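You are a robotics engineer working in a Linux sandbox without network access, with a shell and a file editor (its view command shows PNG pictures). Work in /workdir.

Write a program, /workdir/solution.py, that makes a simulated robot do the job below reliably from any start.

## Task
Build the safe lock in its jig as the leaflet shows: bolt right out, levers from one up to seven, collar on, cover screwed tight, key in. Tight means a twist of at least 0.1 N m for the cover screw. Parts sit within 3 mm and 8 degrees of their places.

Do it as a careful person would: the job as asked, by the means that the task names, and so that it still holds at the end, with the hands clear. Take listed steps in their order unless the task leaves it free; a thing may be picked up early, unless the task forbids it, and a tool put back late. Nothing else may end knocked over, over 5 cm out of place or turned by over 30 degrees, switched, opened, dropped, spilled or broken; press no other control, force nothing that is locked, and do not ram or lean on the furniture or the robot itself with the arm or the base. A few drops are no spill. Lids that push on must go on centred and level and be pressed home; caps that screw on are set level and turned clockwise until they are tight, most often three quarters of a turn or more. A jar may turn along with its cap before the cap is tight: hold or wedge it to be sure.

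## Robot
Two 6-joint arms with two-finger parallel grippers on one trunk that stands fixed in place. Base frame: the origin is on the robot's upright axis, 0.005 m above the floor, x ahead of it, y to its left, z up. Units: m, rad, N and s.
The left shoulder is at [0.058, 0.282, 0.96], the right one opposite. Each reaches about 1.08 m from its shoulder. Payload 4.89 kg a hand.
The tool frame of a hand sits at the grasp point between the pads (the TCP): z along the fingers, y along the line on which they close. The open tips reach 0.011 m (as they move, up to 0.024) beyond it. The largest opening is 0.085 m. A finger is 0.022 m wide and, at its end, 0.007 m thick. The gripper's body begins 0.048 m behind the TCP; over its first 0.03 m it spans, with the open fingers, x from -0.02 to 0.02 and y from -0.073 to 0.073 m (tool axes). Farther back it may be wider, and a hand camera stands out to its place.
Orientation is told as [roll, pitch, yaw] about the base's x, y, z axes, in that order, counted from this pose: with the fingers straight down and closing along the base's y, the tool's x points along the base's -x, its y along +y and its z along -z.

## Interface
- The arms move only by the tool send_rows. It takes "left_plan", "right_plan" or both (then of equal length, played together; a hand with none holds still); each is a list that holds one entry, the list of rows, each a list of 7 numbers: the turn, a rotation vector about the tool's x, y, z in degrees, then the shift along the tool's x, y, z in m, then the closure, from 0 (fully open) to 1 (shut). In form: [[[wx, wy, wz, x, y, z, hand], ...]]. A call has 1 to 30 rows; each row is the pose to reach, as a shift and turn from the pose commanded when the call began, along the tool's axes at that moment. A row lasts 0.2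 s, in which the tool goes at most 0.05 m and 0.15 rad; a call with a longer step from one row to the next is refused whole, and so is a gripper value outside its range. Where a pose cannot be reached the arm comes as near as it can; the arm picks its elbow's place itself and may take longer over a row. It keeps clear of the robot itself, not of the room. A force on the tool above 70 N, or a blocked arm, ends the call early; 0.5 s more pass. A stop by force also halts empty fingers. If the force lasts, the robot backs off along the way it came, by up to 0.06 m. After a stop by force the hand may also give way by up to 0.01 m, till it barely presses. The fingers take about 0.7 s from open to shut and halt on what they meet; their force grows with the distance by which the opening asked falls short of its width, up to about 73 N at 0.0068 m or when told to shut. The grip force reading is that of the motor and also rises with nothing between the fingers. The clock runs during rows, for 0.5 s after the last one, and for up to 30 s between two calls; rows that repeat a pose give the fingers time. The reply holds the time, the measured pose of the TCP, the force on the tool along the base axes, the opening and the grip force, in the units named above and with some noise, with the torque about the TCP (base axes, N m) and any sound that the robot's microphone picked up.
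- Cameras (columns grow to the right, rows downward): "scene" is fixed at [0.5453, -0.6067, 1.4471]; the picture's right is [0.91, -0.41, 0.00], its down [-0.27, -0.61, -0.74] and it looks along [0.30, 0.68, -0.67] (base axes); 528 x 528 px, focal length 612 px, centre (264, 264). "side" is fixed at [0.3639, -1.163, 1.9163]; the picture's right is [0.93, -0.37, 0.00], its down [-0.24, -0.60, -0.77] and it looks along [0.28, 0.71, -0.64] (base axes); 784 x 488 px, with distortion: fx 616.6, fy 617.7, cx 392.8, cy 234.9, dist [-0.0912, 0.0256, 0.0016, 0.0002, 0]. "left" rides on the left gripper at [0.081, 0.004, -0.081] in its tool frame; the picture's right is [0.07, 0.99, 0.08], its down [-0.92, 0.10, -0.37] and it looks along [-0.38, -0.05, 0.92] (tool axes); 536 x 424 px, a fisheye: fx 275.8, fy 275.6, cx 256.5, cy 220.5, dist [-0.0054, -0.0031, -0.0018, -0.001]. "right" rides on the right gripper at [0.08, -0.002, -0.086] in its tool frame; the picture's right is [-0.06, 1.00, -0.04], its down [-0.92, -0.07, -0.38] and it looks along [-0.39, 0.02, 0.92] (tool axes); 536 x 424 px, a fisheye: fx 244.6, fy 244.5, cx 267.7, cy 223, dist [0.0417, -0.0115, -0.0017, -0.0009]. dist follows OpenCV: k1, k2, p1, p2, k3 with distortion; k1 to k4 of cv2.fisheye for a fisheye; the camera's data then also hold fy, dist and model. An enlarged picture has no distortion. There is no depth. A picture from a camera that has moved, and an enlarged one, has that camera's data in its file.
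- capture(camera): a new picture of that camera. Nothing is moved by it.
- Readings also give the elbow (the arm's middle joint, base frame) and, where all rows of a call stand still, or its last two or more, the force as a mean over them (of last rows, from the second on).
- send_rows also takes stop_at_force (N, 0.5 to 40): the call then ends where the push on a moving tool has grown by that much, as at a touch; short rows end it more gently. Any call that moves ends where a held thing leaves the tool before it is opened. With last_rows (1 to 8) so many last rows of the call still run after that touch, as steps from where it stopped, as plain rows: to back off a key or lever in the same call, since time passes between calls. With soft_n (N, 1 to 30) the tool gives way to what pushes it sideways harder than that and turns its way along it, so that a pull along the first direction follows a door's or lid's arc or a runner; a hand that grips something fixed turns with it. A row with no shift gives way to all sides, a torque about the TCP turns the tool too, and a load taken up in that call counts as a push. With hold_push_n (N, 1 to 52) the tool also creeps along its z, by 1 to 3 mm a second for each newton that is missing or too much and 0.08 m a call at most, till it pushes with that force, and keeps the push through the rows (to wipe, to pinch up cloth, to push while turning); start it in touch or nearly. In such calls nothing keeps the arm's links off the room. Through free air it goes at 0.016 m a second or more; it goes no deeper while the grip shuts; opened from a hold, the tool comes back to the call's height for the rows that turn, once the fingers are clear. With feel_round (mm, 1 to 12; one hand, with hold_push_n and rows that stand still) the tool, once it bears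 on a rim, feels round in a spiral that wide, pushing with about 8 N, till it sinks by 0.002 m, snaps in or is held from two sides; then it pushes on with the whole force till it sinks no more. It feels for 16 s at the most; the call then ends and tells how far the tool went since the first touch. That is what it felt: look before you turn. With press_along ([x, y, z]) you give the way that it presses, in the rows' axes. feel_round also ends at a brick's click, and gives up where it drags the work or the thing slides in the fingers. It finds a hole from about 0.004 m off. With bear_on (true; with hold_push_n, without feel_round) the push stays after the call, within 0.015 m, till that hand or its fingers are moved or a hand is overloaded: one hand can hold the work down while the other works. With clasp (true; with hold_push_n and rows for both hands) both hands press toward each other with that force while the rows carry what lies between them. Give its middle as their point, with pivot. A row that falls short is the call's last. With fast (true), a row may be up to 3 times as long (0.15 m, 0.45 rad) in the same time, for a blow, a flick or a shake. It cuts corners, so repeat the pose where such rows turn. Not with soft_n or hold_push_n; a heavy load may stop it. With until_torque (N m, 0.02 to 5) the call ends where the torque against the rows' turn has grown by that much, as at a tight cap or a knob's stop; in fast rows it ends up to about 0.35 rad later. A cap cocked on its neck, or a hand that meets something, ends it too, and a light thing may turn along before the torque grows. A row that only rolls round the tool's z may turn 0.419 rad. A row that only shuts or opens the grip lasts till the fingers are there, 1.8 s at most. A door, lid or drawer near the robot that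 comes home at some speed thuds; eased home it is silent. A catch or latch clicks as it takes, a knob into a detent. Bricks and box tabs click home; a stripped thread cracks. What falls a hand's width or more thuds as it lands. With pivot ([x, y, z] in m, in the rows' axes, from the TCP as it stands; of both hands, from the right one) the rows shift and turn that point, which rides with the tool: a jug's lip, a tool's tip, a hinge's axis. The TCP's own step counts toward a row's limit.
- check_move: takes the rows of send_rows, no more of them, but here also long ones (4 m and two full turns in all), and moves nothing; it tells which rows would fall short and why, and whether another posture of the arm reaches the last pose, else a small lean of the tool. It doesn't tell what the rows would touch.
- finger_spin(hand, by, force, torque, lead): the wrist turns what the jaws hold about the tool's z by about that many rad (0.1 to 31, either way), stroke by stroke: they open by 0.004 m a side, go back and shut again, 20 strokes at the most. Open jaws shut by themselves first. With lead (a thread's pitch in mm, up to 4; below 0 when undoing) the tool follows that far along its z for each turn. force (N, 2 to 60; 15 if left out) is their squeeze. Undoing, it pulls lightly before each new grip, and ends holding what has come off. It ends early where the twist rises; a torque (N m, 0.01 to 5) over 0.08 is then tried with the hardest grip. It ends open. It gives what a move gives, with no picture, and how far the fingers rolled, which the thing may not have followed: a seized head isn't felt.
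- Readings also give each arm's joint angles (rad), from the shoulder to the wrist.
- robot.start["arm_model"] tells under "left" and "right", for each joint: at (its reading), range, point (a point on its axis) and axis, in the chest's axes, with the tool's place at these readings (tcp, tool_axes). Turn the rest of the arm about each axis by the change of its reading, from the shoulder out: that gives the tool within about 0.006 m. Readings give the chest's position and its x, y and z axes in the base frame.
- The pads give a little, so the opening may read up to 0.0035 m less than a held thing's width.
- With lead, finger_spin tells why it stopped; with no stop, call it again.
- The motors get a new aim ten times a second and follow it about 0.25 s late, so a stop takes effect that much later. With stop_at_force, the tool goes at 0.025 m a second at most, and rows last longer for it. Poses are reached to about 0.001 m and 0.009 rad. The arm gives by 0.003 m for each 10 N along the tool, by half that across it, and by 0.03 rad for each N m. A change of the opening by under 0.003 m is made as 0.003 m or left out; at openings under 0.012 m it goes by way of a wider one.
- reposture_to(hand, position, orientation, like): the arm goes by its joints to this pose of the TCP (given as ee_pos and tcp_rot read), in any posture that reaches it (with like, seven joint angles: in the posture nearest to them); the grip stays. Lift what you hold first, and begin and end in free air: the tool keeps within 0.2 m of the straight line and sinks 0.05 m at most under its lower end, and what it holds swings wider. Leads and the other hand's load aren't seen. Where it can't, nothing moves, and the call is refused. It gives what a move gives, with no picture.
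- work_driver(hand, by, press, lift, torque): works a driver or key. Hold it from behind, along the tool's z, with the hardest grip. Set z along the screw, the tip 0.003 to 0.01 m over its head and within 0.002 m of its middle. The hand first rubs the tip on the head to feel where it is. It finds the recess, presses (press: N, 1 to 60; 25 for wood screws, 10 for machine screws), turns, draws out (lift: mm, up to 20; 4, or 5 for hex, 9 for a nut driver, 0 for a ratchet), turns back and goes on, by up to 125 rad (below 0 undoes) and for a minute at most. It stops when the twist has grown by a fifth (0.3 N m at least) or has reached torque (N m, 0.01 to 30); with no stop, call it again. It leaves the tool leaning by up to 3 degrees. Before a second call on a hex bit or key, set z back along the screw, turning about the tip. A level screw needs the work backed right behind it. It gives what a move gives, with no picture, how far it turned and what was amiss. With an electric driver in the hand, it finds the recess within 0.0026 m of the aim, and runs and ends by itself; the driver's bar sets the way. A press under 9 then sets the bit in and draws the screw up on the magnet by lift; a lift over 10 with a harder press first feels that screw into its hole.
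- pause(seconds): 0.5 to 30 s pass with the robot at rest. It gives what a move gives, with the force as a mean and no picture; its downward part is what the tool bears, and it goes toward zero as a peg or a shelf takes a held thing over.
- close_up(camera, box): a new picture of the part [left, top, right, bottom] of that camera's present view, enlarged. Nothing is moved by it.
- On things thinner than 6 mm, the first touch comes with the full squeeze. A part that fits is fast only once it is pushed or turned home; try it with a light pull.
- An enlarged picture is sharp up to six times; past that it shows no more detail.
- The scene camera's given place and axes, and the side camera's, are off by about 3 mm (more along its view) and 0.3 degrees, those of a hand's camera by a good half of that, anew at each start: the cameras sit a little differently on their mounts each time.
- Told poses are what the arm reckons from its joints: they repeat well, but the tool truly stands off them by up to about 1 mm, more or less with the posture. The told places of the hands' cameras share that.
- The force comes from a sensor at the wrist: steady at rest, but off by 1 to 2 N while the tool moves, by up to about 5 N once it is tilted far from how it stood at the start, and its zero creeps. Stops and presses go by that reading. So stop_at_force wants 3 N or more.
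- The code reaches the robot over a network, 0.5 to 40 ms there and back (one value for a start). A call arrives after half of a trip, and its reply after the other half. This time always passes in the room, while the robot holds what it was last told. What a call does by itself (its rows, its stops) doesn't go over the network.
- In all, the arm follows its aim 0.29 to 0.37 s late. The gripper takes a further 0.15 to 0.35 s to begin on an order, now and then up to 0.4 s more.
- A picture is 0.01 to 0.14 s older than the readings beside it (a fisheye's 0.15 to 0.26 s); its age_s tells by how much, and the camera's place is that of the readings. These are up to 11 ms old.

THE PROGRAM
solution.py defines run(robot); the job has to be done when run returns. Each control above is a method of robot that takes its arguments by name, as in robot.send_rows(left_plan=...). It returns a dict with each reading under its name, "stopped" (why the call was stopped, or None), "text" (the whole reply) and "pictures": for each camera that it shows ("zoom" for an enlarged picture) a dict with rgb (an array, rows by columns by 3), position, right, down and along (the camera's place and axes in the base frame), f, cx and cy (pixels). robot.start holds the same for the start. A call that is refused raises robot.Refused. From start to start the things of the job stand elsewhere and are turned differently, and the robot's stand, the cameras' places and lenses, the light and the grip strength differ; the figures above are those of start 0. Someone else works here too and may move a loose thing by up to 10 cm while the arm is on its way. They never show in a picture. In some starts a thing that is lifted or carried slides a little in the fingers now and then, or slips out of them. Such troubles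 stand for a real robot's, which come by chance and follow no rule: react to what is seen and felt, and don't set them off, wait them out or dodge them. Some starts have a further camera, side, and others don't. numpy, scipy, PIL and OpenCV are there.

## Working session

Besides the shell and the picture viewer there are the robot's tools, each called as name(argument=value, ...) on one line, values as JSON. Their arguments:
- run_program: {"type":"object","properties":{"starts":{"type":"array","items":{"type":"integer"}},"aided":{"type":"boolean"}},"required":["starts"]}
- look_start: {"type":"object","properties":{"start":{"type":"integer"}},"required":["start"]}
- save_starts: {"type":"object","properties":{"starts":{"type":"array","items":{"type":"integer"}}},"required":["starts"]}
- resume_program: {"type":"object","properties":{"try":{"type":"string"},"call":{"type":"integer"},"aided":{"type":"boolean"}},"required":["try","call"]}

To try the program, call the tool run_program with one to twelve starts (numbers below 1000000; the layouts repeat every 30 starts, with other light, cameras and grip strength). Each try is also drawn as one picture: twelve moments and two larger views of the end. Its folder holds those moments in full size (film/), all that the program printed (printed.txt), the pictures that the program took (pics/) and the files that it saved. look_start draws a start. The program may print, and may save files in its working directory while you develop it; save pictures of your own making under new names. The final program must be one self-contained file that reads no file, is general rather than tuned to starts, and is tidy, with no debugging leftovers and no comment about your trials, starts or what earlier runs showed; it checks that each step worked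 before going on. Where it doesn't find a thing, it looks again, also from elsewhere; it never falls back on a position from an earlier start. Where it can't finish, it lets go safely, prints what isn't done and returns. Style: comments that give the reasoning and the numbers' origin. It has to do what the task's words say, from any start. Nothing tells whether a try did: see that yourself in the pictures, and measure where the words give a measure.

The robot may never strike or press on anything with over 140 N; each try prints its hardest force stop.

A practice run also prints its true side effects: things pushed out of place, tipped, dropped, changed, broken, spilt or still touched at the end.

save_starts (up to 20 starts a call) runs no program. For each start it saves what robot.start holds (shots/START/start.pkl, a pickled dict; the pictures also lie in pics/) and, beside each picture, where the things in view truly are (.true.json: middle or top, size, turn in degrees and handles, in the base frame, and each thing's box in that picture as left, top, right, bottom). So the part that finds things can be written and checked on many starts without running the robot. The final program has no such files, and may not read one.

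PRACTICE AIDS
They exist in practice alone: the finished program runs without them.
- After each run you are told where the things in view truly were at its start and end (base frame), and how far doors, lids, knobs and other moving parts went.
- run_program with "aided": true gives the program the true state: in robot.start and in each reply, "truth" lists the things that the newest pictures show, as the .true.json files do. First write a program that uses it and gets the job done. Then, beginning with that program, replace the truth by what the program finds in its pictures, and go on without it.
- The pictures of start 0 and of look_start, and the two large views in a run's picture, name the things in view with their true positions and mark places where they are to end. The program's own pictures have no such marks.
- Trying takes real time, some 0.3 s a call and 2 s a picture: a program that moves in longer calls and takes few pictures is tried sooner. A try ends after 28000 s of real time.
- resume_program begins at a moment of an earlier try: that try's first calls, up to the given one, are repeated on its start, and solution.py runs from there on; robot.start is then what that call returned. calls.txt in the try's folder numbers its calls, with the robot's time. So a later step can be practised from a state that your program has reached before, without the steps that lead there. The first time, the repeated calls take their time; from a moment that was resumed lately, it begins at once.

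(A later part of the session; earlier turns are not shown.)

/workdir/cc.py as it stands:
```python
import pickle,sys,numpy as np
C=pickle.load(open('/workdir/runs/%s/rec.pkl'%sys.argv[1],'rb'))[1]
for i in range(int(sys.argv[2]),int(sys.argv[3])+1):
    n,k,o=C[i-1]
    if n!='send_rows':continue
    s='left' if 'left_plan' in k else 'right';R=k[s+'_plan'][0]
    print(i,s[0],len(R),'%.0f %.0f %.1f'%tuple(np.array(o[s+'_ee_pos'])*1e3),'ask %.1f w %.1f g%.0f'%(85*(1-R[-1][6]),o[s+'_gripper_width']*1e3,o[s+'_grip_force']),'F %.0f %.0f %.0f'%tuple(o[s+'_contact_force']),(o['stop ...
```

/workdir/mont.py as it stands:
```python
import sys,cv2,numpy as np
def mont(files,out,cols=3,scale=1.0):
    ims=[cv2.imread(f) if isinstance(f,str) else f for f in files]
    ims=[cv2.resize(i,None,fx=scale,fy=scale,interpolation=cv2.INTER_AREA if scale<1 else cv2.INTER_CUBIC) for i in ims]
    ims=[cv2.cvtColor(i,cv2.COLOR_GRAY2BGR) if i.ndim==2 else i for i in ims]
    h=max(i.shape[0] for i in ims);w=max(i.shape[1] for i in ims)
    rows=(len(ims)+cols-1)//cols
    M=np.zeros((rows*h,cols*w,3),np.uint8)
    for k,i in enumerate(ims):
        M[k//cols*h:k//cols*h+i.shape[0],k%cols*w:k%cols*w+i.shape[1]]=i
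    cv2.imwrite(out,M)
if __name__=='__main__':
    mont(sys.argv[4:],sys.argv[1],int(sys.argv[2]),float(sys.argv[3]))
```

```bash
cd /workdir && cat src/z_dev.py src/x_drop.py; cat a1.py a2.py a3.py rp.py ed.py
```

```text
# ================= practice harness (not part of the final program) =================
import pickle,time,traceback,sys
np.set_printoptions(suppress=True,precision=2,linewidth=200,legacy='1.25')
_LOG=[];_FITS=[];_ROB=[None];_JOB=[];_DRAW=[]
def dbg(*a):
    r=_ROB[0];_LOG.append('[%d %.0fs] '%(r.n,r.clock)+' '.join(str(x) for x in a))
def pstr(p): return '(%.1f %.1f %.1f y%.1f t%.1f)'%(*place_of(p)*1e3,yaw_of(p)/DEG,tilt_of(p)/DEG) if p is not None else 'None'
class Rec:
    def __init__(s,r): s.r=r;s.start=r.start;s.Refused=r.Refused;s.calls=[];s.n=0;s.clock=0;s.truth={}
    def __getattr__(s,name):
        def f(**kw):
            try:o=getattr(s.r,name)(**kw)
            except s.Refused as e:
                s.n+=1;s.calls.append((name,kw,{'refused':str(e)}));dbg('REFUSED',e);raise
            s.n+=1;s.clock=o.get('clock',s.clock)
            s.calls.append((name,kw,{k:({c:{a:b for a,b in p.items() if a!='rgb'} for c,p in v.items()} if k=='pictures' else v) for k,v in o.items()}))
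            if o.get('pictures') and o.get('truth'):s.truth=o['truth']
            odd=[l for l in o['text'].split('\n') if not l.startswith(('left','right','chest','clock','taken','stops so far')) and 'of its own' not in l and 'as much as was asked' not in l]
            if odd:dbg('   !!',name,odd)
            if s.n>2500:raise RuntimeError('too many calls')
            return o
        return f
_bf=best_fit
def best_fit(shape,guesses,view,spread,*a,**k):
    guesses=list(guesses);t=time.time();r=_bf(shape,guesses,view,spread,*a,**k)
    if r[0] is None:return r
    who=sys._getframe(1).f_code.co_name
    _FITS.append(_ROB[0].n)
    _DRAW.append((_ROB[0].n,who,view.edges_of(shape,r[0],k.get('hiders',()))[1],r[0],view.pose))
    d=apart(r[0],guesses[0]);dbg('  fit#%d'%(len(_FITS)-1),who,'sup %.2f'%r[1],pstr(r[0]),'moved %.1fmm %.1fdeg'%(d[0]*1e3,d[1]/DEG));return r
_spot=Finder.spot
def _sp(self,thing,view,*a):
    t=time.time();_spot(self,thing,view,*a)
    if thing.known:
        dbg('spotted',thing.name,thing.belly,'%.1fs'%(time.time()-t));best_fit(thing.shape,[thing.pose],view,spread_of(.01,.01,.01,.01),hiders=self.hiders(thing))
    else:dbg('not spotted',thing.name,'%.1fs'%(time.time()-t))
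Finder.spot=_sp
_spa=Finder.spot_astray
def _sa(self,thing,view,*a):
    t=time.time();_spa(self,thing,view,*a);dbg('NOTE astray',thing.name,thing.known,'%.1fs'%(time.time()-t),_vs(self,thing) if thing.known else '')
Finder.spot_astray=_sa
_tn=Finder.take_note
def _t(self,thing,view):
    _tn(self,thing,view)
    if thing.astray:best_fit(thing.shape,[thing.pose],view,spread_of(.01,.01,.01,.01),hiders=self.hiders(thing))
Finder.take_note=_t
def _vs(j,thing):
    name={'lever':'red white green yellow blue orange black'.split()[int(thing.name[-1])-1]+' marked' if thing.kind=='lever' else '','screw':'cover screw','cover':'lock cover'}.get(thing.kind,thing.kind)
    P=thing.shape.points;c=apply(thing.pose,(P.min(0)+P.max(0))/2)
    T=sorted([x for x in _ROB[0].truth if name in x['name']],key=lambda x:norm(x['centre']-c))
    return 'err %s yaw %.0f/%.0f tilt %.0f/%.0f'%(np.round((c-T[0]['centre'])*1e3,1),yaw_of(thing.pose)/DEG,T[0]['yaw'],tilt_of(thing.pose)/DEG,T[0]['tilt']) if T else 'no truth'
def _tr(j,name='cover screw'):
    j.arm.look()
    return [(round(t['centre'][2]*1e3),t['yaw']) for t in _ROB[0].truth if name in t['name']]
_init=Bench.__init__
def _in(self,r):_init(self,r);_JOB.append(self)
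Bench.__init__=_in
_CK={}
def _state(j):
    return dict(n=_ROB[0].n+(_RESUME[1]['n'] if '_RESUME' in globals() else 0),scale=j.scale,arm=j.arm.side,arms={a.side:dict(mount_error=a.mount_error,case=a.case,aim=a.aim,pose=a.pose,opening=a.opening,width=a.width,force=a.force,torque=a.torque) for a in(j.left,j.right)},
      laid={t.name:p for t,(s,p) in zip(j.parts,j.laid_out)},ov=[(o.arm.side,o.spot,o.first.lens,o.first.hiders[0][1]) for o in j.overviews],
      legend={a.side:[vars(m) for m in l] for a,l in j.legend.items()},things={t.name:dict(pose=t.pose,known=t.known,belly=t.belly,seated=t.seated,astray=t.astray,home=t.home,in_hand=t.in_hand,width=t.width,tight=t.tight) for t in j.things})
def _mk(d):
    m=Mark.__new__(Mark);vars(m).update(d if isinstance(d,dict) else dict(pattern=d[0],ground=d[1],contrast=50));return m
def _restore(j):
    s=_RESUME[1];j.scale=s['scale'];j.jig.shape=jig_shape(j.scale);j.list_parts();j.arm=getattr(j,s['arm'])
    for k,v in s['arms'].items():vars(getattr(j,k)).update(v)
    j.legend={getattr(j,k):[_mk(m) for m in v] for k,v in s['legend'].items()}
    for t in j.things:
        vars(t).update(s['things'].get(t.name,{}))
        if t.in_hand is not None:j.arm.load=t
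        if t.belly is not None:t.shape=lever_shape(j.scale,t.belly)
    j.laid_out=[(t.shape,s['laid'][t.name]) for t in j.parts]
    j.overviews=[Overview(getattr(j,a),sp,View(l,getattr(j,a).mount_error,[(hand_shape(.085,1.),h)])) for a,sp,l,h in s['ov']]
_fit=Fitter.fit
def _f(self,part):
    if '_RESUME' in globals() and part.seated:return
    _CK[part.name]=_state(self);dbg('=====',part.name);_fit(self,part);_CK['after '+part.name]=_state(self)
Fitter.fit=_f
if '_RESUME' in globals():Finder.survey=_restore
_run=run
def run(robot):
    r=_ROB[0]=Rec(robot)
    if "_RESUME" in globals():r.start=_RESUME[0]
    try:_run(r)
    except BaseException:
        dbg(traceback.format_exc()[-900:]);print(repr(sys.exc_info()[1]))
    dbg('END scale',_JOB[0].scale)
    if type(robot).__name__!='Replay':
        open('log.txt','w').write('\n'.join(_LOG)+'\n');pickle.dump((r.start,r.calls),open('rec.pkl','wb'));pickle.dump(_DRAW,open('fits.pkl','wb'));pickle.dump(_CK,open('ck.pkl','wb'))

# ---- practice: open the fingers somewhere on the way, to exercise the recovery
import time as _time
_DROP=dict(p=0.5,kinds=None,over_case=0.35,stop_after='collar',budget=2400)
_RNG=[];_DONE=set();_T0=_time.time()
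_put_in=Fitter.put_in
def _maybe_drop(self,part,goal):
    if not _RNG:_RNG.append(np.random.default_rng(int(self.robot.start['pictures']['scene']['rgb'].sum())+int(_T0)))
    g=_RNG[0]
    if part.name in _DONE:return
    _DONE.add(part.name)
    K=_DROP['kinds'] or {}
    if g.random()>K.get(part.name,K.get(part.kind,_DROP['p'])):return
    arm=self.arm;follow=arm.follow
    def cut(poses,rest=0,**o):
        del arm.follow
        near=[k for k,p in enumerate(poses) if norm((place_of(p)-place_of(poses[-1]))[:2])<0.05]
        k=int(g.choice(near)) if g.random()<(_DROP['over_case'] if part.kind in('lever','collar') else .2) else int(g.choice([k for k,p in enumerate(poses) if k==0 or part.kind not in('lever','collar') or norm((place_of(p)-place_of(self.jig.pose))[:2])>0.08]))
        follow(poses[:k+1]);shut=arm.opening;arm.load=None
        arm.opening=max(0.0125,part.width+0.006);follow([arm.aim@nudge(g.normal(size=6)*[.002,.002,0,.03,.03,.03])],rest=3);arm.grip(shut);arm.load=part
        dbg('NOTE PRACTICE DROP',part.name,k,len(poses));raise Slipped
    arm.follow=cut;self.travel(goal)
def _pi(self,part):
    c,place=self.best_seat(self.arm,part,part.in_hand,part.width,spare=0.002)
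    if place is not None:_maybe_drop(self,part,raised(self.jig.pose@place,part.entry+4*MM)@inv(part.in_hand))
    _put_in(self,part)
Fitter.put_in=_pi
_stroke=Builder.stroke
def _st(self,screw,driver):
    h,a=self.plan_stroke(self.arm,driver.in_hand,screw)
    if a:_maybe_drop(self,driver,h)
    _stroke(self,screw,driver)
Builder.stroke=_st
_fit0=Fitter.fit
def _f0(self,part):
    _fit0(self,part)
    if part.name==_DROP['stop_after']:raise RuntimeError('practice stop')
Fitter.fit=_f0
_ov=Bench.overlook
def _o(self,*a,**k):
    if _time.time()-_T0>_DROP['budget']:raise RuntimeError('practice budget')
    return _ov(self,*a,**k)
Bench.overlook=_o
"""collect astray cases from recorded runs: python3 a1.py RUN [max]"""
from rp import *
import copy
run=glob.glob('/workdir/runs/'+sys.argv[1])[0];lo,hi=map(int,sys.argv[2:4])
import rp
oprog=rp.program
def prog(src):
    G=oprog(src);o=G['Finder'].spot_astray
    def sa(self,thing,view,spot,half):
        R=G['_ROB'][0]
        if R.n>hi:raise End('enough')
        if R.n>=lo:
            c=dict(state=copy.deepcopy(G['_state'](self)),name=thing.name,spot=spot,half=half,pics=[(view.lens,self.arm.pose,self.arm.width)],truth=R.truth,start=R.start,changed=[x.changed for x in self.overviews])
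            pickle.dump(c,open('cases/%s_%d.pkl'%(sys.argv[1],R.n),'wb'));print(R.n,thing.name)
        o(self,thing,view,spot,half)
    G['Finder'].spot_astray=sa;return G
rp.program=prog;play(sys.argv[1])
"""offline test of the first-picture part of spot_astray on saved cases"""
from drv import *
import time
np.set_printoptions(precision=1,suppress=True,linewidth=170)
class R0:n=0;clock=0;truth=[]
G['_ROB'][0]=R0
def load(f):
    c=pickle.load(open(f,'rb'));R0.start=c['start'];R0.truth=c['truth'];G['_RESUME']=(None,c['state'])
    j=Builder(R0);G['_restore'](j);t=[x for x in j.things if x.name==c['name']][0]
    for o,m in zip(j.overviews,c['changed']):o.changed=m
    p,ap,w=c['pics'][0];v=View(p,j.arm.mount_error,[(hand_shape(w,1.0),ap)])
    return c,j,t,v
def err(j,t,pose):
    name={'lever':'red white green yellow blue orange black'.split()[int(t.name[-1])-1]+' marked' if t.kind=='lever' else '','screw':'cover screw','cover':'lock cover'}.get(t.kind,t.kind)
    P=t.shape.points;c=apply(pose,(P.min(0)+P.max(0))/2)
    T=sorted([x for x in R0.truth if name in x['name']],key=lambda x:norm(x['centre']-c))
    return (c-T[0]['centre'])*1e3 if T else np.full(3,999.),(T[0]['tilt'] if T else -1)
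if __name__=='__main__':
  for f in sorted(sum([glob.glob('cases/%s.pkl'%a) for a in sys.argv[1:]],[])):
    c,j,t,v=load(f);t0=time.time();print(f[6:-4],t.name)
    def fu(thing,view,fits):
        E=[(e,p,*err(j,t,p)) for e,p in fits];ok=lambda x:norm(x[2][:2])<6 and abs(x[2][2])<14 and (abs(tilt_of(x[1])/DEG-x[3])<20 or t.kind in('driver','collar'))
        good=[x for x in E if ok(x)];bad=[x for x in E if not ok(x)]
        s=lambda x:'%.2f %s t%.0f/%d'%(x[0],x[2],tilt_of(x[1])/DEG,x[3])
        print('   %.0fs'%(time.time()-t0),'true:',len(good),s(good[0]) if good else None,' false:',s(bad[0]) if bad else None)
        return bool(good) and good[0][0]>.45
    j.follow_up=fu;G['_spa'](j,t,v,c['spot'],c['half'])
from a2 import *
def draw(v,items,mask=True,scale=2):
    im=cv2.resize(np.ascontiguousarray(v.lens['rgb'][:,:,::-1]),None,fx=scale,fy=scale,interpolation=cv2.INTER_CUBIC)
    if mask:m=cv2.resize(v.explained,None,fx=scale,fy=scale)>0;im[m]=im[m]*.6+np.array([100,0,0])
    for px,col in items:
        for p in px:cv2.circle(im,tuple(np.rint((p+.5)*scale-.5).astype(int)),1,col,-1)
    return im
if __name__=='__main__':
    c,j,t,v=load('cases/%s.pkl'%sys.argv[1]);F=[]
    j.follow_up=lambda th,vi,fits:F.extend(fits[:3]) and False
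    G['_spa'](j,t,v,c['spot'],c['half'])
    cols=[(0,0,255),(0,255,0),(255,0,255),(0,255,255),(255,255,0),(255,255,255)]
    cv2.imwrite('v/a3.png',draw(v,[(v.edges_of(t.shape,p,j.hiders(t,p))[1],col) for (e,p),col in zip(F,cols)]))
    for e,p in F:print('%.2f'%e,G['pstr'](p))
"""replay a run (also with practice drops) up to call N, calling hook(job, thing) at pick/find_lost; returns G"""
from replay import *
def play(run,stop=None,hooks={},src=None):
    run=glob.glob('/workdir/runs/'+run)[0];G=program(src or run+'/solution.py');G.get('_DROP',{}).update(budget=1e9)
    drops=[l for l in open(run+'/log.txt') if 'PRACTICE DROP' in l]
    def md(self,part,goal):
        R=G['_ROB'][0];n=[int(l[1:].split()[0]) for l in drops if 0<int(l[1:].split()[0])-R.n<=4]
        if n:
            while R.n<n[0]:self.arm.read(R.send_rows())
            self.arm.aim=self.arm.pose;raise G['Slipped']
    G['_maybe_drop']=md
    for key,f in hooks.items():
        cls,name=key.split('.')
        def h(self,*a,o=getattr(G[cls],name),f=f,**k):
            r=o(self,*a,**k);f(G,self,r,*a);return r
        setattr(G[cls],name,h)
    G['run'](Replay(run));return G
def sub(f,*pairs):
    import glob
    p=glob.glob(f'/workdir/src/{f}*')[0];s=open(p).read()
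    for a,b in zip(pairs[::2],pairs[1::2]):
        assert s.count(a)==1,(f,s.count(a),a)
        s=s.replace(a,b)
    open(p,'w').write(s)
def between(f,a,b,new):
    import glob
    p=glob.glob(f'/workdir/src/{f}*')[0];s=open(p).read();i=s.index(a);j=s.index(b,i+1) if b else len(s)
    open(p,'w').write(s[:i]+new+s[j:])
```

```bash
cd /workdir && python3 sv.py '033_start33' | cut -c1-200 | head -70; python3 a3.py 033_start33_214
```

```text
## 033_start33
at_load#33=.49 
 86 missed-seat missed-seat OK 
 121 DROP lever 2: b993 e.72 FOUND@141(1mm t18/18) gripl9 OK 
 201 DROP lever 5: b298 none none none none e.74 FOUND@233(1mm t43/43) pinchl9 closely#72=.00 b339 none none none none none none none none e.40 none none none none none none none none none none none n
 [325 1304s] END scale 
0.22 (830.8 68.9 762.9 y-88.0 t164.5)
0.00 (869.0 52.5 767.8 y-88.8 t2.1)
0.00 (973.8 17.7 785.2 y104.9 t3.4)
0.00 (851.9 139.8 773.3 y1.5 t121.5)
0.00 (899.4 139.2 772.2 y-177.5 t58.5)
0.00 (860.3 147.4 761.4 y2.1 t121.6)
```

View /workdir/v/a3.png

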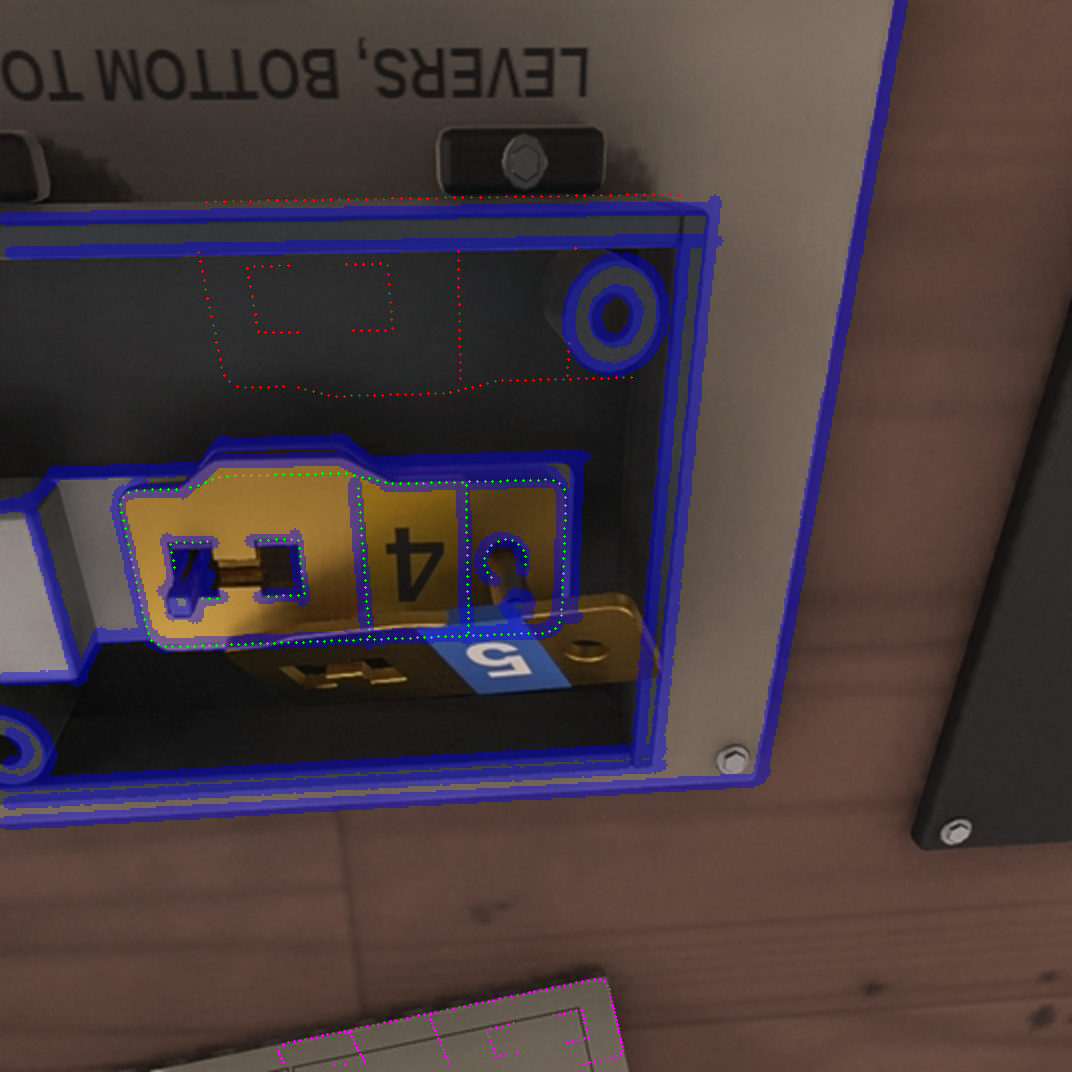

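```bash
cd /workdir && grep -n "" runs/033_start33/log.txt | awk -F'[][ ]' '$2>=200' | cut -c1-210 | grep -v "leads" | head -60; python3 cc.py 033_start33 226 262 | cut -c1-160
```

```text
156:[201 357s] NOTE PRACTICE DROP lever 5 8 11
157:[201 357s] NOTE slipped lever 5
158:[211 374s] NOTE blots [(298, array([-48.,  42.]))]
161:[214 379s] NOTE astray lever 5 False 25.0s 
164:[217 406s] NOTE astray lever 5 False 32.0s 
167:[220 438s] NOTE astray lever 5 False 48.6s 
170:[223 474s] NOTE astray lever 5 False 30.2s 
172:[233 526s] astray lever 5 0 1 sup 0.74 (874.5 64.3 788.9 y-74.4 t42.9) credit 1.00 room 1.0
173:[233 526s]   fit#71 _t sup 0.90 (874.5 64.3 788.9 y-74.4 t42.9) moved 0.0mm 0.0deg
174:[233 526s] NOTE astray lever 5 True 14.6s err [0.  0.  1.4] yaw -74/-75 tilt 43/43
175:[233 526s] grip lever 5 left cost 9.0 {'point': array([-4.39, -6.35,  1.24]), 'yaw': 3.142, 'width': 0.002, 'probe': 0.004, 'pinch': 1, 'opening': 0.012, 'cost': 7.5}
176:[236 540s]   fit#72 look_closely sup 0.00 (873.5 64.5 788.9 y-74.5 t43.6) moved 1.0mm 0.8deg
177:[246 558s] NOTE blots [(339, array([-43.,  42.]))]
180:[249 564s] NOTE astray lever 5 False 26.4s 
183:[252 592s] NOTE astray lever 5 False 31.4s 
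186:[255 624s] NOTE astray lever 5 False 45.8s 
189:[258 660s] NOTE astray lever 5 False 28.1s 
192:[262 698s] NOTE astray lever 5 False 27.8s 
195:[266 736s] NOTE astray lever 5 False 29.0s 
198:[269 768s] NOTE astray lever 5 False 29.0s 
201:[272 800s] NOTE astray lever 5 False 29.1s 
203:[282 850s] astray lever 5 0 1 sup 0.40 (1022.6 20.4 752.2 y84.3 t176.8) credit 1.00 room 6.7
205:[282 850s] NOTE astray lever 5 False 42.7s 
208:[285 884s] NOTE astray lever 5 False 37.5s 
211:[288 917s] NOTE astray lever 5 False 38.0s 
214:[291 951s] NOTE astray lever 5 False 37.1s 
217:[294 985s] NOTE astray lever 5 False 38.2s 
220:[297 1019s] NOTE astray lever 5 False 36.6s 
223:[301 1058s] NOTE astray lever 5 False 37.0s 
226:[305 1095s] NOTE astray lever 5 False 37.2s 
229:[309 1131s] NOTE astray lever 5 False 36.2s 
232:[313 1168s] NOTE astray lever 5 False 38.4s 
235:[316 1202s] NOTE astray lever 5 False 35.8s 
238:[320 1238s] NOTE astray lever 5 False 35.4s 
241:[323 1271s] NOTE astray lever 5 False 35.5s 
242:[325 1304s] END scale 1.0293395691821996
226 r 3 871 27 852.3 ask 85.0 w 85.1 g0 F 0 0 0 
228 r 18 880 31 869.2 ask 85.0 w 85.1 g0 F 0 0 -0 
229 r 3 880 31 869.3 ask 85.0 w 85.1 g0 F 0 -0 -0 
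231 r 18 859 51 859.6 ask 85.0 w 85.1 g0 F 1 0 0 
232 r 3 859 51 859.6 ask 85.0 w 85.1 g0 F 1 0 0 
234 r 19 550 -500 990.6 ask 85.0 w 85.1 g0 F 1 1 0 
235 l 21 841 70 833.7 ask 12.0 w 12.3 g0 F -2 0 -1 
237 l 19 802 330 1015.2 ask 12.0 w 12.3 g0 F -1 0 -0 
238 l 3 802 330 1015.3 ask 85.0 w 85.1 g0 F -0 -0 -0 
240 l 9 550 500 991.1 ask 85.0 w 85.1 g0 F -0 -0 0 
241 r 15 803 11 1020.4 ask 85.0 w 85.1 g0 F 1 -0 -0 
242 r 3 803 11 1020.7 ask 85.0 w 85.1 g0 F 0 -0 -0 
244 r 10 818 -306 1019.1 ask 85.0 w 85.1 g0 F 0 0 -0 
245 r 3 818 -306 1019.3 ask 85.0 w 85.1 g0 F 0 0 0 
247 r 11 902 38 880.3 ask 85.0 w 85.1 g0 F 1 -0 0 
248 r 3 902 38 880.6 ask 85.0 w 85.1 g0 F 1 0 1 
250 r 3 890 25 875.4 ask 85.0 w 85.1 g0 F 1 0 0 
251 r 3 890 25 875.3 ask 85.0 w 85.1 g0 F 1 0 -0 
253 r 4 907 58 941.7 ask 85.0 w 85.1 g0 F 1 -1 0 
254 r 3 907 58 941.4 ask 85.0 w 85.1 g0 F 0 -0 0 
256 r 20 863 81 859.8 ask 85.0 w 85.1 g0 F 0 -0 1 
257 r 3 863 81 859.9 ask 85.0 w 85.1 g0 F 1 -0 1 
259 r 30 871 28 853.0 ask 85.0 w 84.7 g0 F 1 1 0 
260 r 4 871 22 853.0 ask 85.0 w 84.7 g0 F -0 1 0 
261 r 3 871 22 853.0 ask 85.0 w 85.1 g0 F -0 -0 1 
```

```bash
cd /workdir && nproc && ls cases | wc -l && ls cases | tr '\n' ' ' | cut -c1-1500; echo; python3 sv.py '03[23]_*' | cut -c1-170; cat drv.py replay.py
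```

```text
2
6
033_start33_214.pkl 033_start33_217.pkl ov_032_start31.pkl ov_032_start33.pkl ov_032_start38.pkl ov_032_start44.pkl 

## 032_start31
 111 DROP lever 3: b5386,5063,2785,2361,1018,943 e.94 FOUND@132(0mm t1/0) pinchl27 set-down b2589,2465,2413,2262,2259,1209 e.97 FOUND@166(1mm t1/0) gripl7 OK 
 239 DROP lever 7: b4846,3930,2504,2375,1742,1522 e.37 e.39 none e.61 FOUND@278(0mm t0/0) 
 [278 556s] END scale 0
## 032_start32
 70 missed-seat missed-seat missed-seat OK 
 153 DROP lever 3: b4628,3903,2749,669,549,547 e.73 FOUND@173(1mm t31/36) gripl14 no-hold gripl16 closely#58=.18 b4067,2738,2354,1550,671,565 e.82 FOUND@204(0mm t18/21) g
 [477 1252s] END scale 
## 032_start33
 78 DROP lever 1: b4778,3040,1621,1097,427,237 e.85 FOUND@98(0mm t4/5) gripl8 no-hold gripl7 no-hold gripl6 b5325,3050,1795,1073,207,203 e.84 FOUND@140(0mm t5/5) gripr10 
 237 SLIP: closely#49=.20 b11887,3059,1672,1056,651,630 e.94 FOUND@258(0mm t5/6) gripl1 no-hold gripl1 no-hold gripl3 no-hold gripl3 no-hold gripl5 no-hold gripr5 no-hold
 [346 854s] END scale 1
## 032_start35
 78 DROP lever 1: b5303,2591,908,630,485,177 e.87 FOUND@98(0mm t21/21) gripr9 b4871,2585,1033,722,434,154 e.79 FOUND@125(1mm t23/23) gripr14 make-room gripr-1 set-down b3
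 [318 714s] END scale 0
## 032_start38
 98 DROP lever 2: b4365,2616,1729,1065,1024,889 e.71 FOUND@118(1mm t17/17) gripr0 OK 
 144 DROP lever 3: b3793,2566,1707,1201,973,907 none none e.41 none e.39 e.37 none e.49 e.50 none none none e.49 e.46 none e.38 none e.29 none e.46 e.38 none e.52 e.42 no
 [389 1431s] END scale 
## 032_start44
 77 DROP lever 1: b4128,3047,1620,1163,410,316 e.86 FOUND@97(1mm t7/7) pinchl29 b4013,3026,1597,1093,264,120 e.90 FOUND@124(1mm t8/8) pinchl29 no-hold pinchl29 b4356,3025
 [409 1185s] END scale 
## 033_start1
 98 SLIP: b1342,1231,36 e.98 FOUND@119(0mm t179/180) pinchl8 handover-lever OK 
 173 DROP lever 4: b864,42 e.86 FOUND@193(1mm t15/16) gripl16 pile-out gripr-0 set-down b1475,474,52 e.92 FOUND@228(0mm t0/0) gripl29 drag-0.8 b2202,533,53 e.91 FOUND@254
 410 unseated-lever OK b1706,466,394,163,76 e.99 FOUND@431(0mm t1/0) b466,384,174,41 e.93 FOUND@468(0mm t1/0) 
 497 DROP lever 5: b112,33 e.88 FOUND@517(1mm t0/0) gripl1 
 526 SLIP: b1083,859,101 e.93 FOUND@547(0mm t1/0) pinchl28 no-hold pinchl28 no-hold pinchl28 set-down b1622,93 e.91 FOUND@592(0mm t0/0) gripr6 OK 
 620 DROP lever 7: b498,181 e.74 FOUND@640(1mm t7/7) gripl8 OK 
 [657 1375s] END scale 
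## 033_start33
at_load#33=.49 
 86 missed-seat missed-seat OK 
 121 DROP lever 2: b993 e.72 FOUND@141(1mm t18/18) gripl9 OK 
 201 DROP lever 5: b298 none none none none e.74 FOUND@233(1mm t43/43) pinchl9 closely#72=.00 b339 none none none none none none none none e.40 none none none none none n
 [325 1304s] END scale 
## 033_start35
at_load#46=.28 
 113 DROP lever 3: b333,49 e.72 FOUND@133(0mm t27/27) gripr2 OK 
 158 DROP lever 4: b156,53 e.61 FOUND@178(1mm t17/17) gripr1 OK at_load#83=.26 
 [238 438s] END scale 0
## 033_start44
at_load#26=.47 
 151 DROP lever 6: b e.92 FOUND@171(1mm t1/0) gripl2 
 182 DROP lever 7: b449 e.90 FOUND@202(0mm t42/42) gripl31 pile-out gripr-0 set-down b1407,104,70,49,46 e.88 FOUND@237(0mm t1/0) gripl32 drag-0.0 b1807,186,79,56,55,54 e.
 271 SLIP: no-hold gripr8 set-down gripr0 OK b1206,758,33 e.93 FOUND@322(1mm t2/0) 
 329 SLIP: 
 330 SLIP: b1114,756,46 e.93 FOUND@351(0mm t3/0) gripl11 OK 
 [369 722s] END scale 0
## 033_start46
 116 DROP lever 3: b347,218,37,33 e.73 FOUND@136(0mm t0/0) gripr10 OK 
 210 DROP lever 7: b346,75 e.74 FOUND@230(0mm t13/14) gripl2 OK 
 [245 443s] END scale 1
## 033_start9
 125 DROP lever 4: b64 e.87 FOUND@145(0mm t1/0) gripl1 OK 
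 [193 336s] END scale 0
from replay import *
G=program('solution.py');globals().update({k:v for k,v in G.items() if not k.startswith('__')})
def views(run,n):
    st,c=pickle.load(open(f'runs/{run}/rec.pkl','rb'));ck=list(pickle.load(open(f'runs/{run}/ck.pkl','rb')).values())[-1]
    P=[(k['camera'],o['pictures']['zoom']) for _,k,o in c if 'zoom' in o.get('pictures',{})][-n:];F=sorted(glob.glob(f'runs/{run}/pics/*zoom.png'))[-n:]
    V=[]
    for (s,p),f in zip(P,F):p['rgb']=cv2.imread(f)[:,:,::-1].copy();V.append(View(p,ck['arms'][s]['mount_error']))
    return V,ck
"""python3 replay.py RUNDIR [solution file]: runs a program against the recorded replies."""
import pickle,glob,sys,os,cv2,numpy as np
from mont import mont
class End(BaseException):pass
class Replay:
    replay=True
    class Refused(Exception):pass
    def __init__(s,run):
        s.start,s.calls=pickle.load(open(run+'/rec.pkl','rb'));s.i=0
        s.files=[f for f in sorted(glob.glob(run+'/pics/*.png'),key=lambda f:int(os.path.basename(f).split('_')[0]))]
        n=sum(len(c[2].get('pictures',{})) for c in s.calls);s.files=s.files[len(s.files)-n:]
    def __getattr__(s,name):
        def f(**kw):
            if s.i>=len(s.calls) or s.calls[s.i][0]!=name:raise End('replay diverges at call %d: %s'%(s.i+1,name))
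            o=s.calls[s.i][2];s.i+=1
            if o.get('refused'):raise s.Refused(o['refused'])
            for p in o.get('pictures',{}).values():p['file']=s.files.pop(0);p['rgb']=cv2.imread(p['file'])[:,:,::-1].copy()
            return o
        return f
def program(src):
    G={'__name__':'sol'};exec(compile(open(src).read(),src,'exec'),G);return G
def replay(run,src=None):
    run=glob.glob('/workdir/runs/'+run)[0];G=program(src or run+'/solution.py');G['run'](Replay(run));return G
```

```bash
cd /workdir && cp -r src old/src_033 && (for a in "033_start33 0 263" "033_start35 0 200" "033_start44 0 205" "033_start46 200 235"; do python3 a1.py $a; done > v/a1_a.txt 2>&1 &) ; (for a in "032_start32 0 300" "032_start35 0 130" "032_start38 0 185" "033_start1 170 195"; do python3 a1.py $a; done > v/a1_b.txt 2>&1 &) ; grep -n "" runs/033_start1/log.txt | awk -F'[][ ]' '$2>=254 && $2<=500' | cut -c1-190 | grep -v "leads\|touch z\|in hand\|look_at_case\|look_at_load" | head -80
```

```text
157:[254 509s] astray lever 4 0 3 sup 0.91 (854.0 -36.7 750.4 y-96.3 t0.6) credit 1.00 room -0.3
158:[254 509s]   fit#67 _t sup 0.82 (854.0 -36.7 750.4 y-96.3 t0.6) moved 0.0mm 0.0deg
159:[254 509s] NOTE astray lever 4 True 15.9s err [ 0.3 -0.8  0.6] yaw -96/-96 tilt 1/0
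160:[254 509s] grip lever 4 right cost 7.6 {'point': array([29.61, -2.07,  1.2 ]), 'yaw': 3.142, 'width': 0.029, 'pitch': -0.14, 'probe': 0.004, 'opening': 0.035, 'cost': 6.419}
161:[257 521s]   fit#68 look_closely sup 0.77 (853.9 -36.6 750.5 y-96.3 t0.4) moved 0.2mm 0.4deg
164:[262 530s] gripped lever 4 width 28.9 of 28.6 16.8 [-0.63 -0.16  5.44]
166:[264 531s]   fit#70 slid sup 0.86 (853.8 -37.3 774.3 y-96.3 t0.2) moved 2.4mm 0.6deg
168:[264 531s] NOTE set down lever 4
170:[269 546s] ===== bolt
171:[269 546s] grip bolt right cost 0.8 {'point': array([106.77,   0.  ,   3.  ]), 'width': 0.027, 'opening': 0.037, 'cost': -1.25}
172:[271 552s]   fit#71 look_closely sup 0.72 (659.7 -0.9 734.7 y-100.1 t0.5) moved 0.1mm 0.1deg
173:[274 558s] gripped bolt width 26.8 of 26.6 36.3 [-0.44 -0.47  0.85]
175:[276 559s]   fit#73 slid sup 0.72 (659.7 -1.6 755.5 y-100.0 t2.5) moved 2.0mm 2.6deg
178:[278 563s]   fit#75 slid sup 0.77 (862.0 -21.5 783.6 y-95.1 t1.8) moved 0.3mm 1.8deg
181:[283 568s] aligned [0.21 0.35 0.21 0.01]
182:[285 576s] lowered to -1.0 of -1.8 [-0.5 -1.4 -0.1]
183:[288 580s]   fit#77 check_seat sup 0.49 (862.8 -21.0 750.1 y-95.5 t0.6) moved 1.2mm 0.7deg
184:[288 580s] NOTE unseated bolt [-0.09  1.08 -0.47] [ 0.52  0.23 -0.37]
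185:[298 596s] NOTE blots [(4325, array([11., 18.])), (366, array([ 150., -213.])), (222, array([ 154., -214.]))]
187:[308 620s] astray bolt 6 8 sup 0.57 (863.2 -19.6 768.2 y-95.6 t178.3) credit 1.00 room -2.3
188:[308 620s]   fit#78 _t sup 0.56 (863.2 -19.6 768.2 y-95.6 t178.3) moved 0.0mm 0.0deg
189:[308 620s] NOTE astray bolt True 25.1s err [ 1.1 -0.  -5.5] yaw -96/-95 tilt 178/0
190:[308 620s] grip bolt left cost 38.3 {'point': array([29.61,  0.  ,  1.19]), 'width': 0.027, 'pitch': 0.419, 'probe': 0.004, 'pinch': 1, 'opening': 0.033, 'cost': 8.757}
191:[311 637s]   fit#79 look_closely sup 0.67 (864.2 -19.8 768.2 y-96.6 t178.3) moved 1.0mm 1.0deg
193:[315 644s] gripped bolt width 24.8 of 26.7 21.6 [-0.89 -0.1   1.92]
195:[317 646s]   fit#81 slid sup 0.58 (863.9 -18.8 789.8 y-94.7 t176.0) moved 3.0mm 4.1deg
196:[317 646s]   fit#82 slid sup 0.67 (864.4 -17.6 796.8 y-96.3 t160.3) moved 3.5mm 19.2deg
198:[317 646s] NOTE handover bolt [106.77   0.     3.  ] -8.0 0.0
200:[320 665s]   fit#84 slid sup 0.40 (694.6 11.9 971.6 y-107.8 t84.9) moved 1.7mm 1.1deg
201:[320 665s]   fit#85 slid sup 0.50 (694.6 -0.9 971.1 y101.8 t97.7) moved 15.2mm 13.8deg
203:[320 665s] NOTE set down bolt
204:[335 710s] NOTE blots [(3934, array([14., 14.])), (1741, array([  -2., -201.])), (368, array([ 149., -213.])), (215, array([ 154., -214.]))]
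206:[345 734s] astray bolt 0 10 sup 0.64 (862.4 -23.2 748.7 y-95.2 t4.0) credit 1.00 room -1.9
207:[345 734s]   fit#86 _t sup 0.49 (862.4 -23.2 748.7 y-95.2 t4.0) moved 0.0mm 0.0deg
208:[345 734s] NOTE astray bolt True 25.6s err [ 0.7 -1.7  1.7] yaw -95/-95 tilt 4/0
209:[345 734s] grip bolt right cost -1.2 {'point': array([106.77,   0.  ,   3.  ]), 'width': 0.027, 'opening': 0.037, 'cost': -1.25}
210:[347 745s]   fit#87 look_closely sup 0.68 (862.3 -23.3 748.6 y-95.3 t4.0) moved 0.2mm 0.1deg
211:[350 752s] gripped bolt width 26.8 of 26.6 36.1 [-1.32 -0.5   1.22]
213:[352 753s]   fit#89 slid sup 0.77 (862.7 -22.7 774.8 y-95.4 t0.6) moved 2.8mm 3.7deg
216:[354 754s]   fit#91 slid sup 0.73 (862.4 -21.8 785.3 y-95.3 t2.8) moved 1.9mm 2.8deg
219:[359 760s] aligned [0.7  0.91 0.7  0.91]
222:[362 765s] lowered to 26.9 of -3.0 [-0.64 -0.33  3.08]
223:[362 765s] NOTE missed seat bolt 26.889812857511462
225:[365 767s]   fit#94 slid sup 0.72 (861.7 -22.0 783.9 y-94.8 t1.7) moved 1.7mm 1.9deg
228:[370 772s] aligned [ 0.71 -0.01  0.71  0.03]
230:[372 776s] lowered to 23.8 of -3.0 [-0.47 -0.36  0.22]
231:[372 776s] NOTE missed seat bolt 23.75135522154237
233:[375 779s]   fit#97 slid sup 0.73 (862.3 -23.0 780.3 y-94.8 t2.8) moved 2.8mm 2.9deg
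236:[380 784s] aligned [1.71 0.94 1.71 0.89]
238:[382 788s] lowered to 23.0 of -3.0 [-0.38 -0.92  0.25]
239:[382 788s] NOTE missed seat bolt 23.011457862933682
241:[385 791s]   fit#100 slid sup 0.68 (862.8 -21.7 784.4 y-95.3 t0.4) moved 1.4mm 0.4deg
244:[390 796s] aligned [-0.68  1.77 -0.68  1.45]
246:[392 801s] lowered to 22.7 of -3.0 [-0.51 -0.72  0.24]
247:[392 801s] NOTE missed seat bolt 22.68722108282406
249:[395 803s]   fit#103 slid sup 0.72 (863.2 -21.2 783.8 y-95.5 t0.8) moved 0.5mm 0.9deg
252:[396 803s] aligned [-0.18  1.37 -0.18  0.81]
254:[398 808s] lowered to 23.3 of -3.0 [-0.47 -0.33  0.31]
255:[398 808s] NOTE missed seat bolt 23.25537915747955
257:[401 810s]   fit#106 slid sup 0.76 (861.4 -22.4 782.9 y-94.5 t1.2) moved 1.2mm 1.4deg
260:[404 813s] aligned [-0.14 -0.68 -0.14 -0.71]
262:[406 820s] lowered to 3.0 of -3.0 [-0.46 -3.62  0.02]
263:[409 824s]   fit#108 check_seat sup 0.69 (861.5 -22.3 750.7 y-95.1 t1.7) moved 1.4mm 1.6deg
264:[409 824s] SEATED? bolt [ 1.32 -0.31  0.02] [-1.34  0.9   0.06]
265:[410 824s]   fit#109 check_seat sup 0.79 (861.7 -20.4 757.7 y-96.6 t0.7) moved 0.6mm 1.6deg
266:[410 824s] NOTE unseated lever 3 [-0.58 -0.13  0.14] [ 0.07  0.73 -1.48]
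267:[411 824s]   fit#110 check_seat sup 0.84 (861.8 -20.5 755.8 y-96.7 t1.1) moved 0.8mm 1.9deg
268:[411 824s] SEATED? lever 2 [-0.48 -0.01  0.58] [ 0.06 -1.08 -1.62]
269:[411 824s] ===== lever 1
270:[411 824s] ===== lever 2
271:[411 824s] ===== lever 3
272:[421 840s] NOTE blots [(1706, array([  -1., -200.])), (466, array([ 156., -213.])), (394, array([ 157., -213.])), (163, array([-4., -9.])), (76, array([-54.,  14.]))]
274:[431 861s] astray lever 3 2 6 sup 0.99 (655.8 -11.1 735.1 y-100.2 t1.2) credit 1.00 room 0.5
275:[431 861s]   fit#111 _t sup 0.97 (655.8 -11.1 735.1 y-100.2 t1.2) moved 0.0mm 0.0deg
276:[431 861s] NOTE astray lever 3 True 17.9s err [ 0.2 -0.2  0.4] yaw -100/-100 tilt 1/0
277:[431 861s] grip lever 3 left cost 6.8 {'point': array([29.61, -0.2 ,  1.2 ]), 'yaw': 3.142, 'width': 0.025, 'pitch': 0.279, 'probe': 0.004, 'opening': 0.031, 'cost': 6.838}
278:[434 877s]   fit#112 look_closely sup 0.86 (655.9 -11.2 734.7 y-100.3 t1.2) moved 0.5mm 1.4deg
280:[438 885s] gripped lever 3 width 24.8 of 24.8 18.3 [-0.9  -0.2   3.47]
282:[440 887s]   fit#114 slid sup 0.79 (656.9 -11.0 758.8 y-100.6 t0.7) moved 1.9mm 0.8deg
285:[442 890s]   fit#116 slid sup 0.82 (861.1 -19.8 784.8 y-95.1 t0.5) moved 2.0mm 0.2deg
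```

```bash
cd /workdir && python3 fits.py 033_start1 v/f.png 2 700 77 108 | tail -2; grep -n "check_seat" runs/033_start44/log.txt | cut -c1-150
```

```text
53:[68 128s]   fit#29 check_seat sup 0.86 (830.4 -9.6 753.4 y-96.3 t0.8) moved 0.4mm 0.9deg
68:[83 158s]   fit#36 check_seat sup 0.91 (831.5 -10.8 756.9 y-96.5 t0.5) moved 0.8mm 0.4deg
83:[97 179s]   fit#43 check_seat sup 0.82 (831.4 -10.8 759.5 y-97.4 t0.7) moved 0.9mm 0.8deg
98:[113 201s]   fit#50 check_seat sup 0.89 (831.6 -11.2 762.0 y-97.0 t0.2) moved 1.6mm 0.4deg
113:[127 222s]   fit#57 check_seat sup 0.82 (831.3 -10.3 764.4 y-97.2 t0.5) moved 1.0mm 0.5deg
128:[141 240s]   fit#64 check_seat sup 0.87 (831.5 -9.8 766.5 y-96.9 t0.7) moved 1.3mm 0.4deg
213:[301 580s]   fit#89 check_seat sup 0.93 (830.3 -9.8 753.1 y-96.3 t2.2) moved 0.9mm 2.3deg
215:[302 580s]   fit#90 check_seat sup 0.82 (830.3 -9.3 767.8 y-95.6 t1.0) moved 0.4mm 1.2deg
254:[369 722s]   fit#100 check_seat sup 0.90 (830.6 -10.6 771.1 y-96.3 t0.4) moved 1.0mm 0.9deg
```

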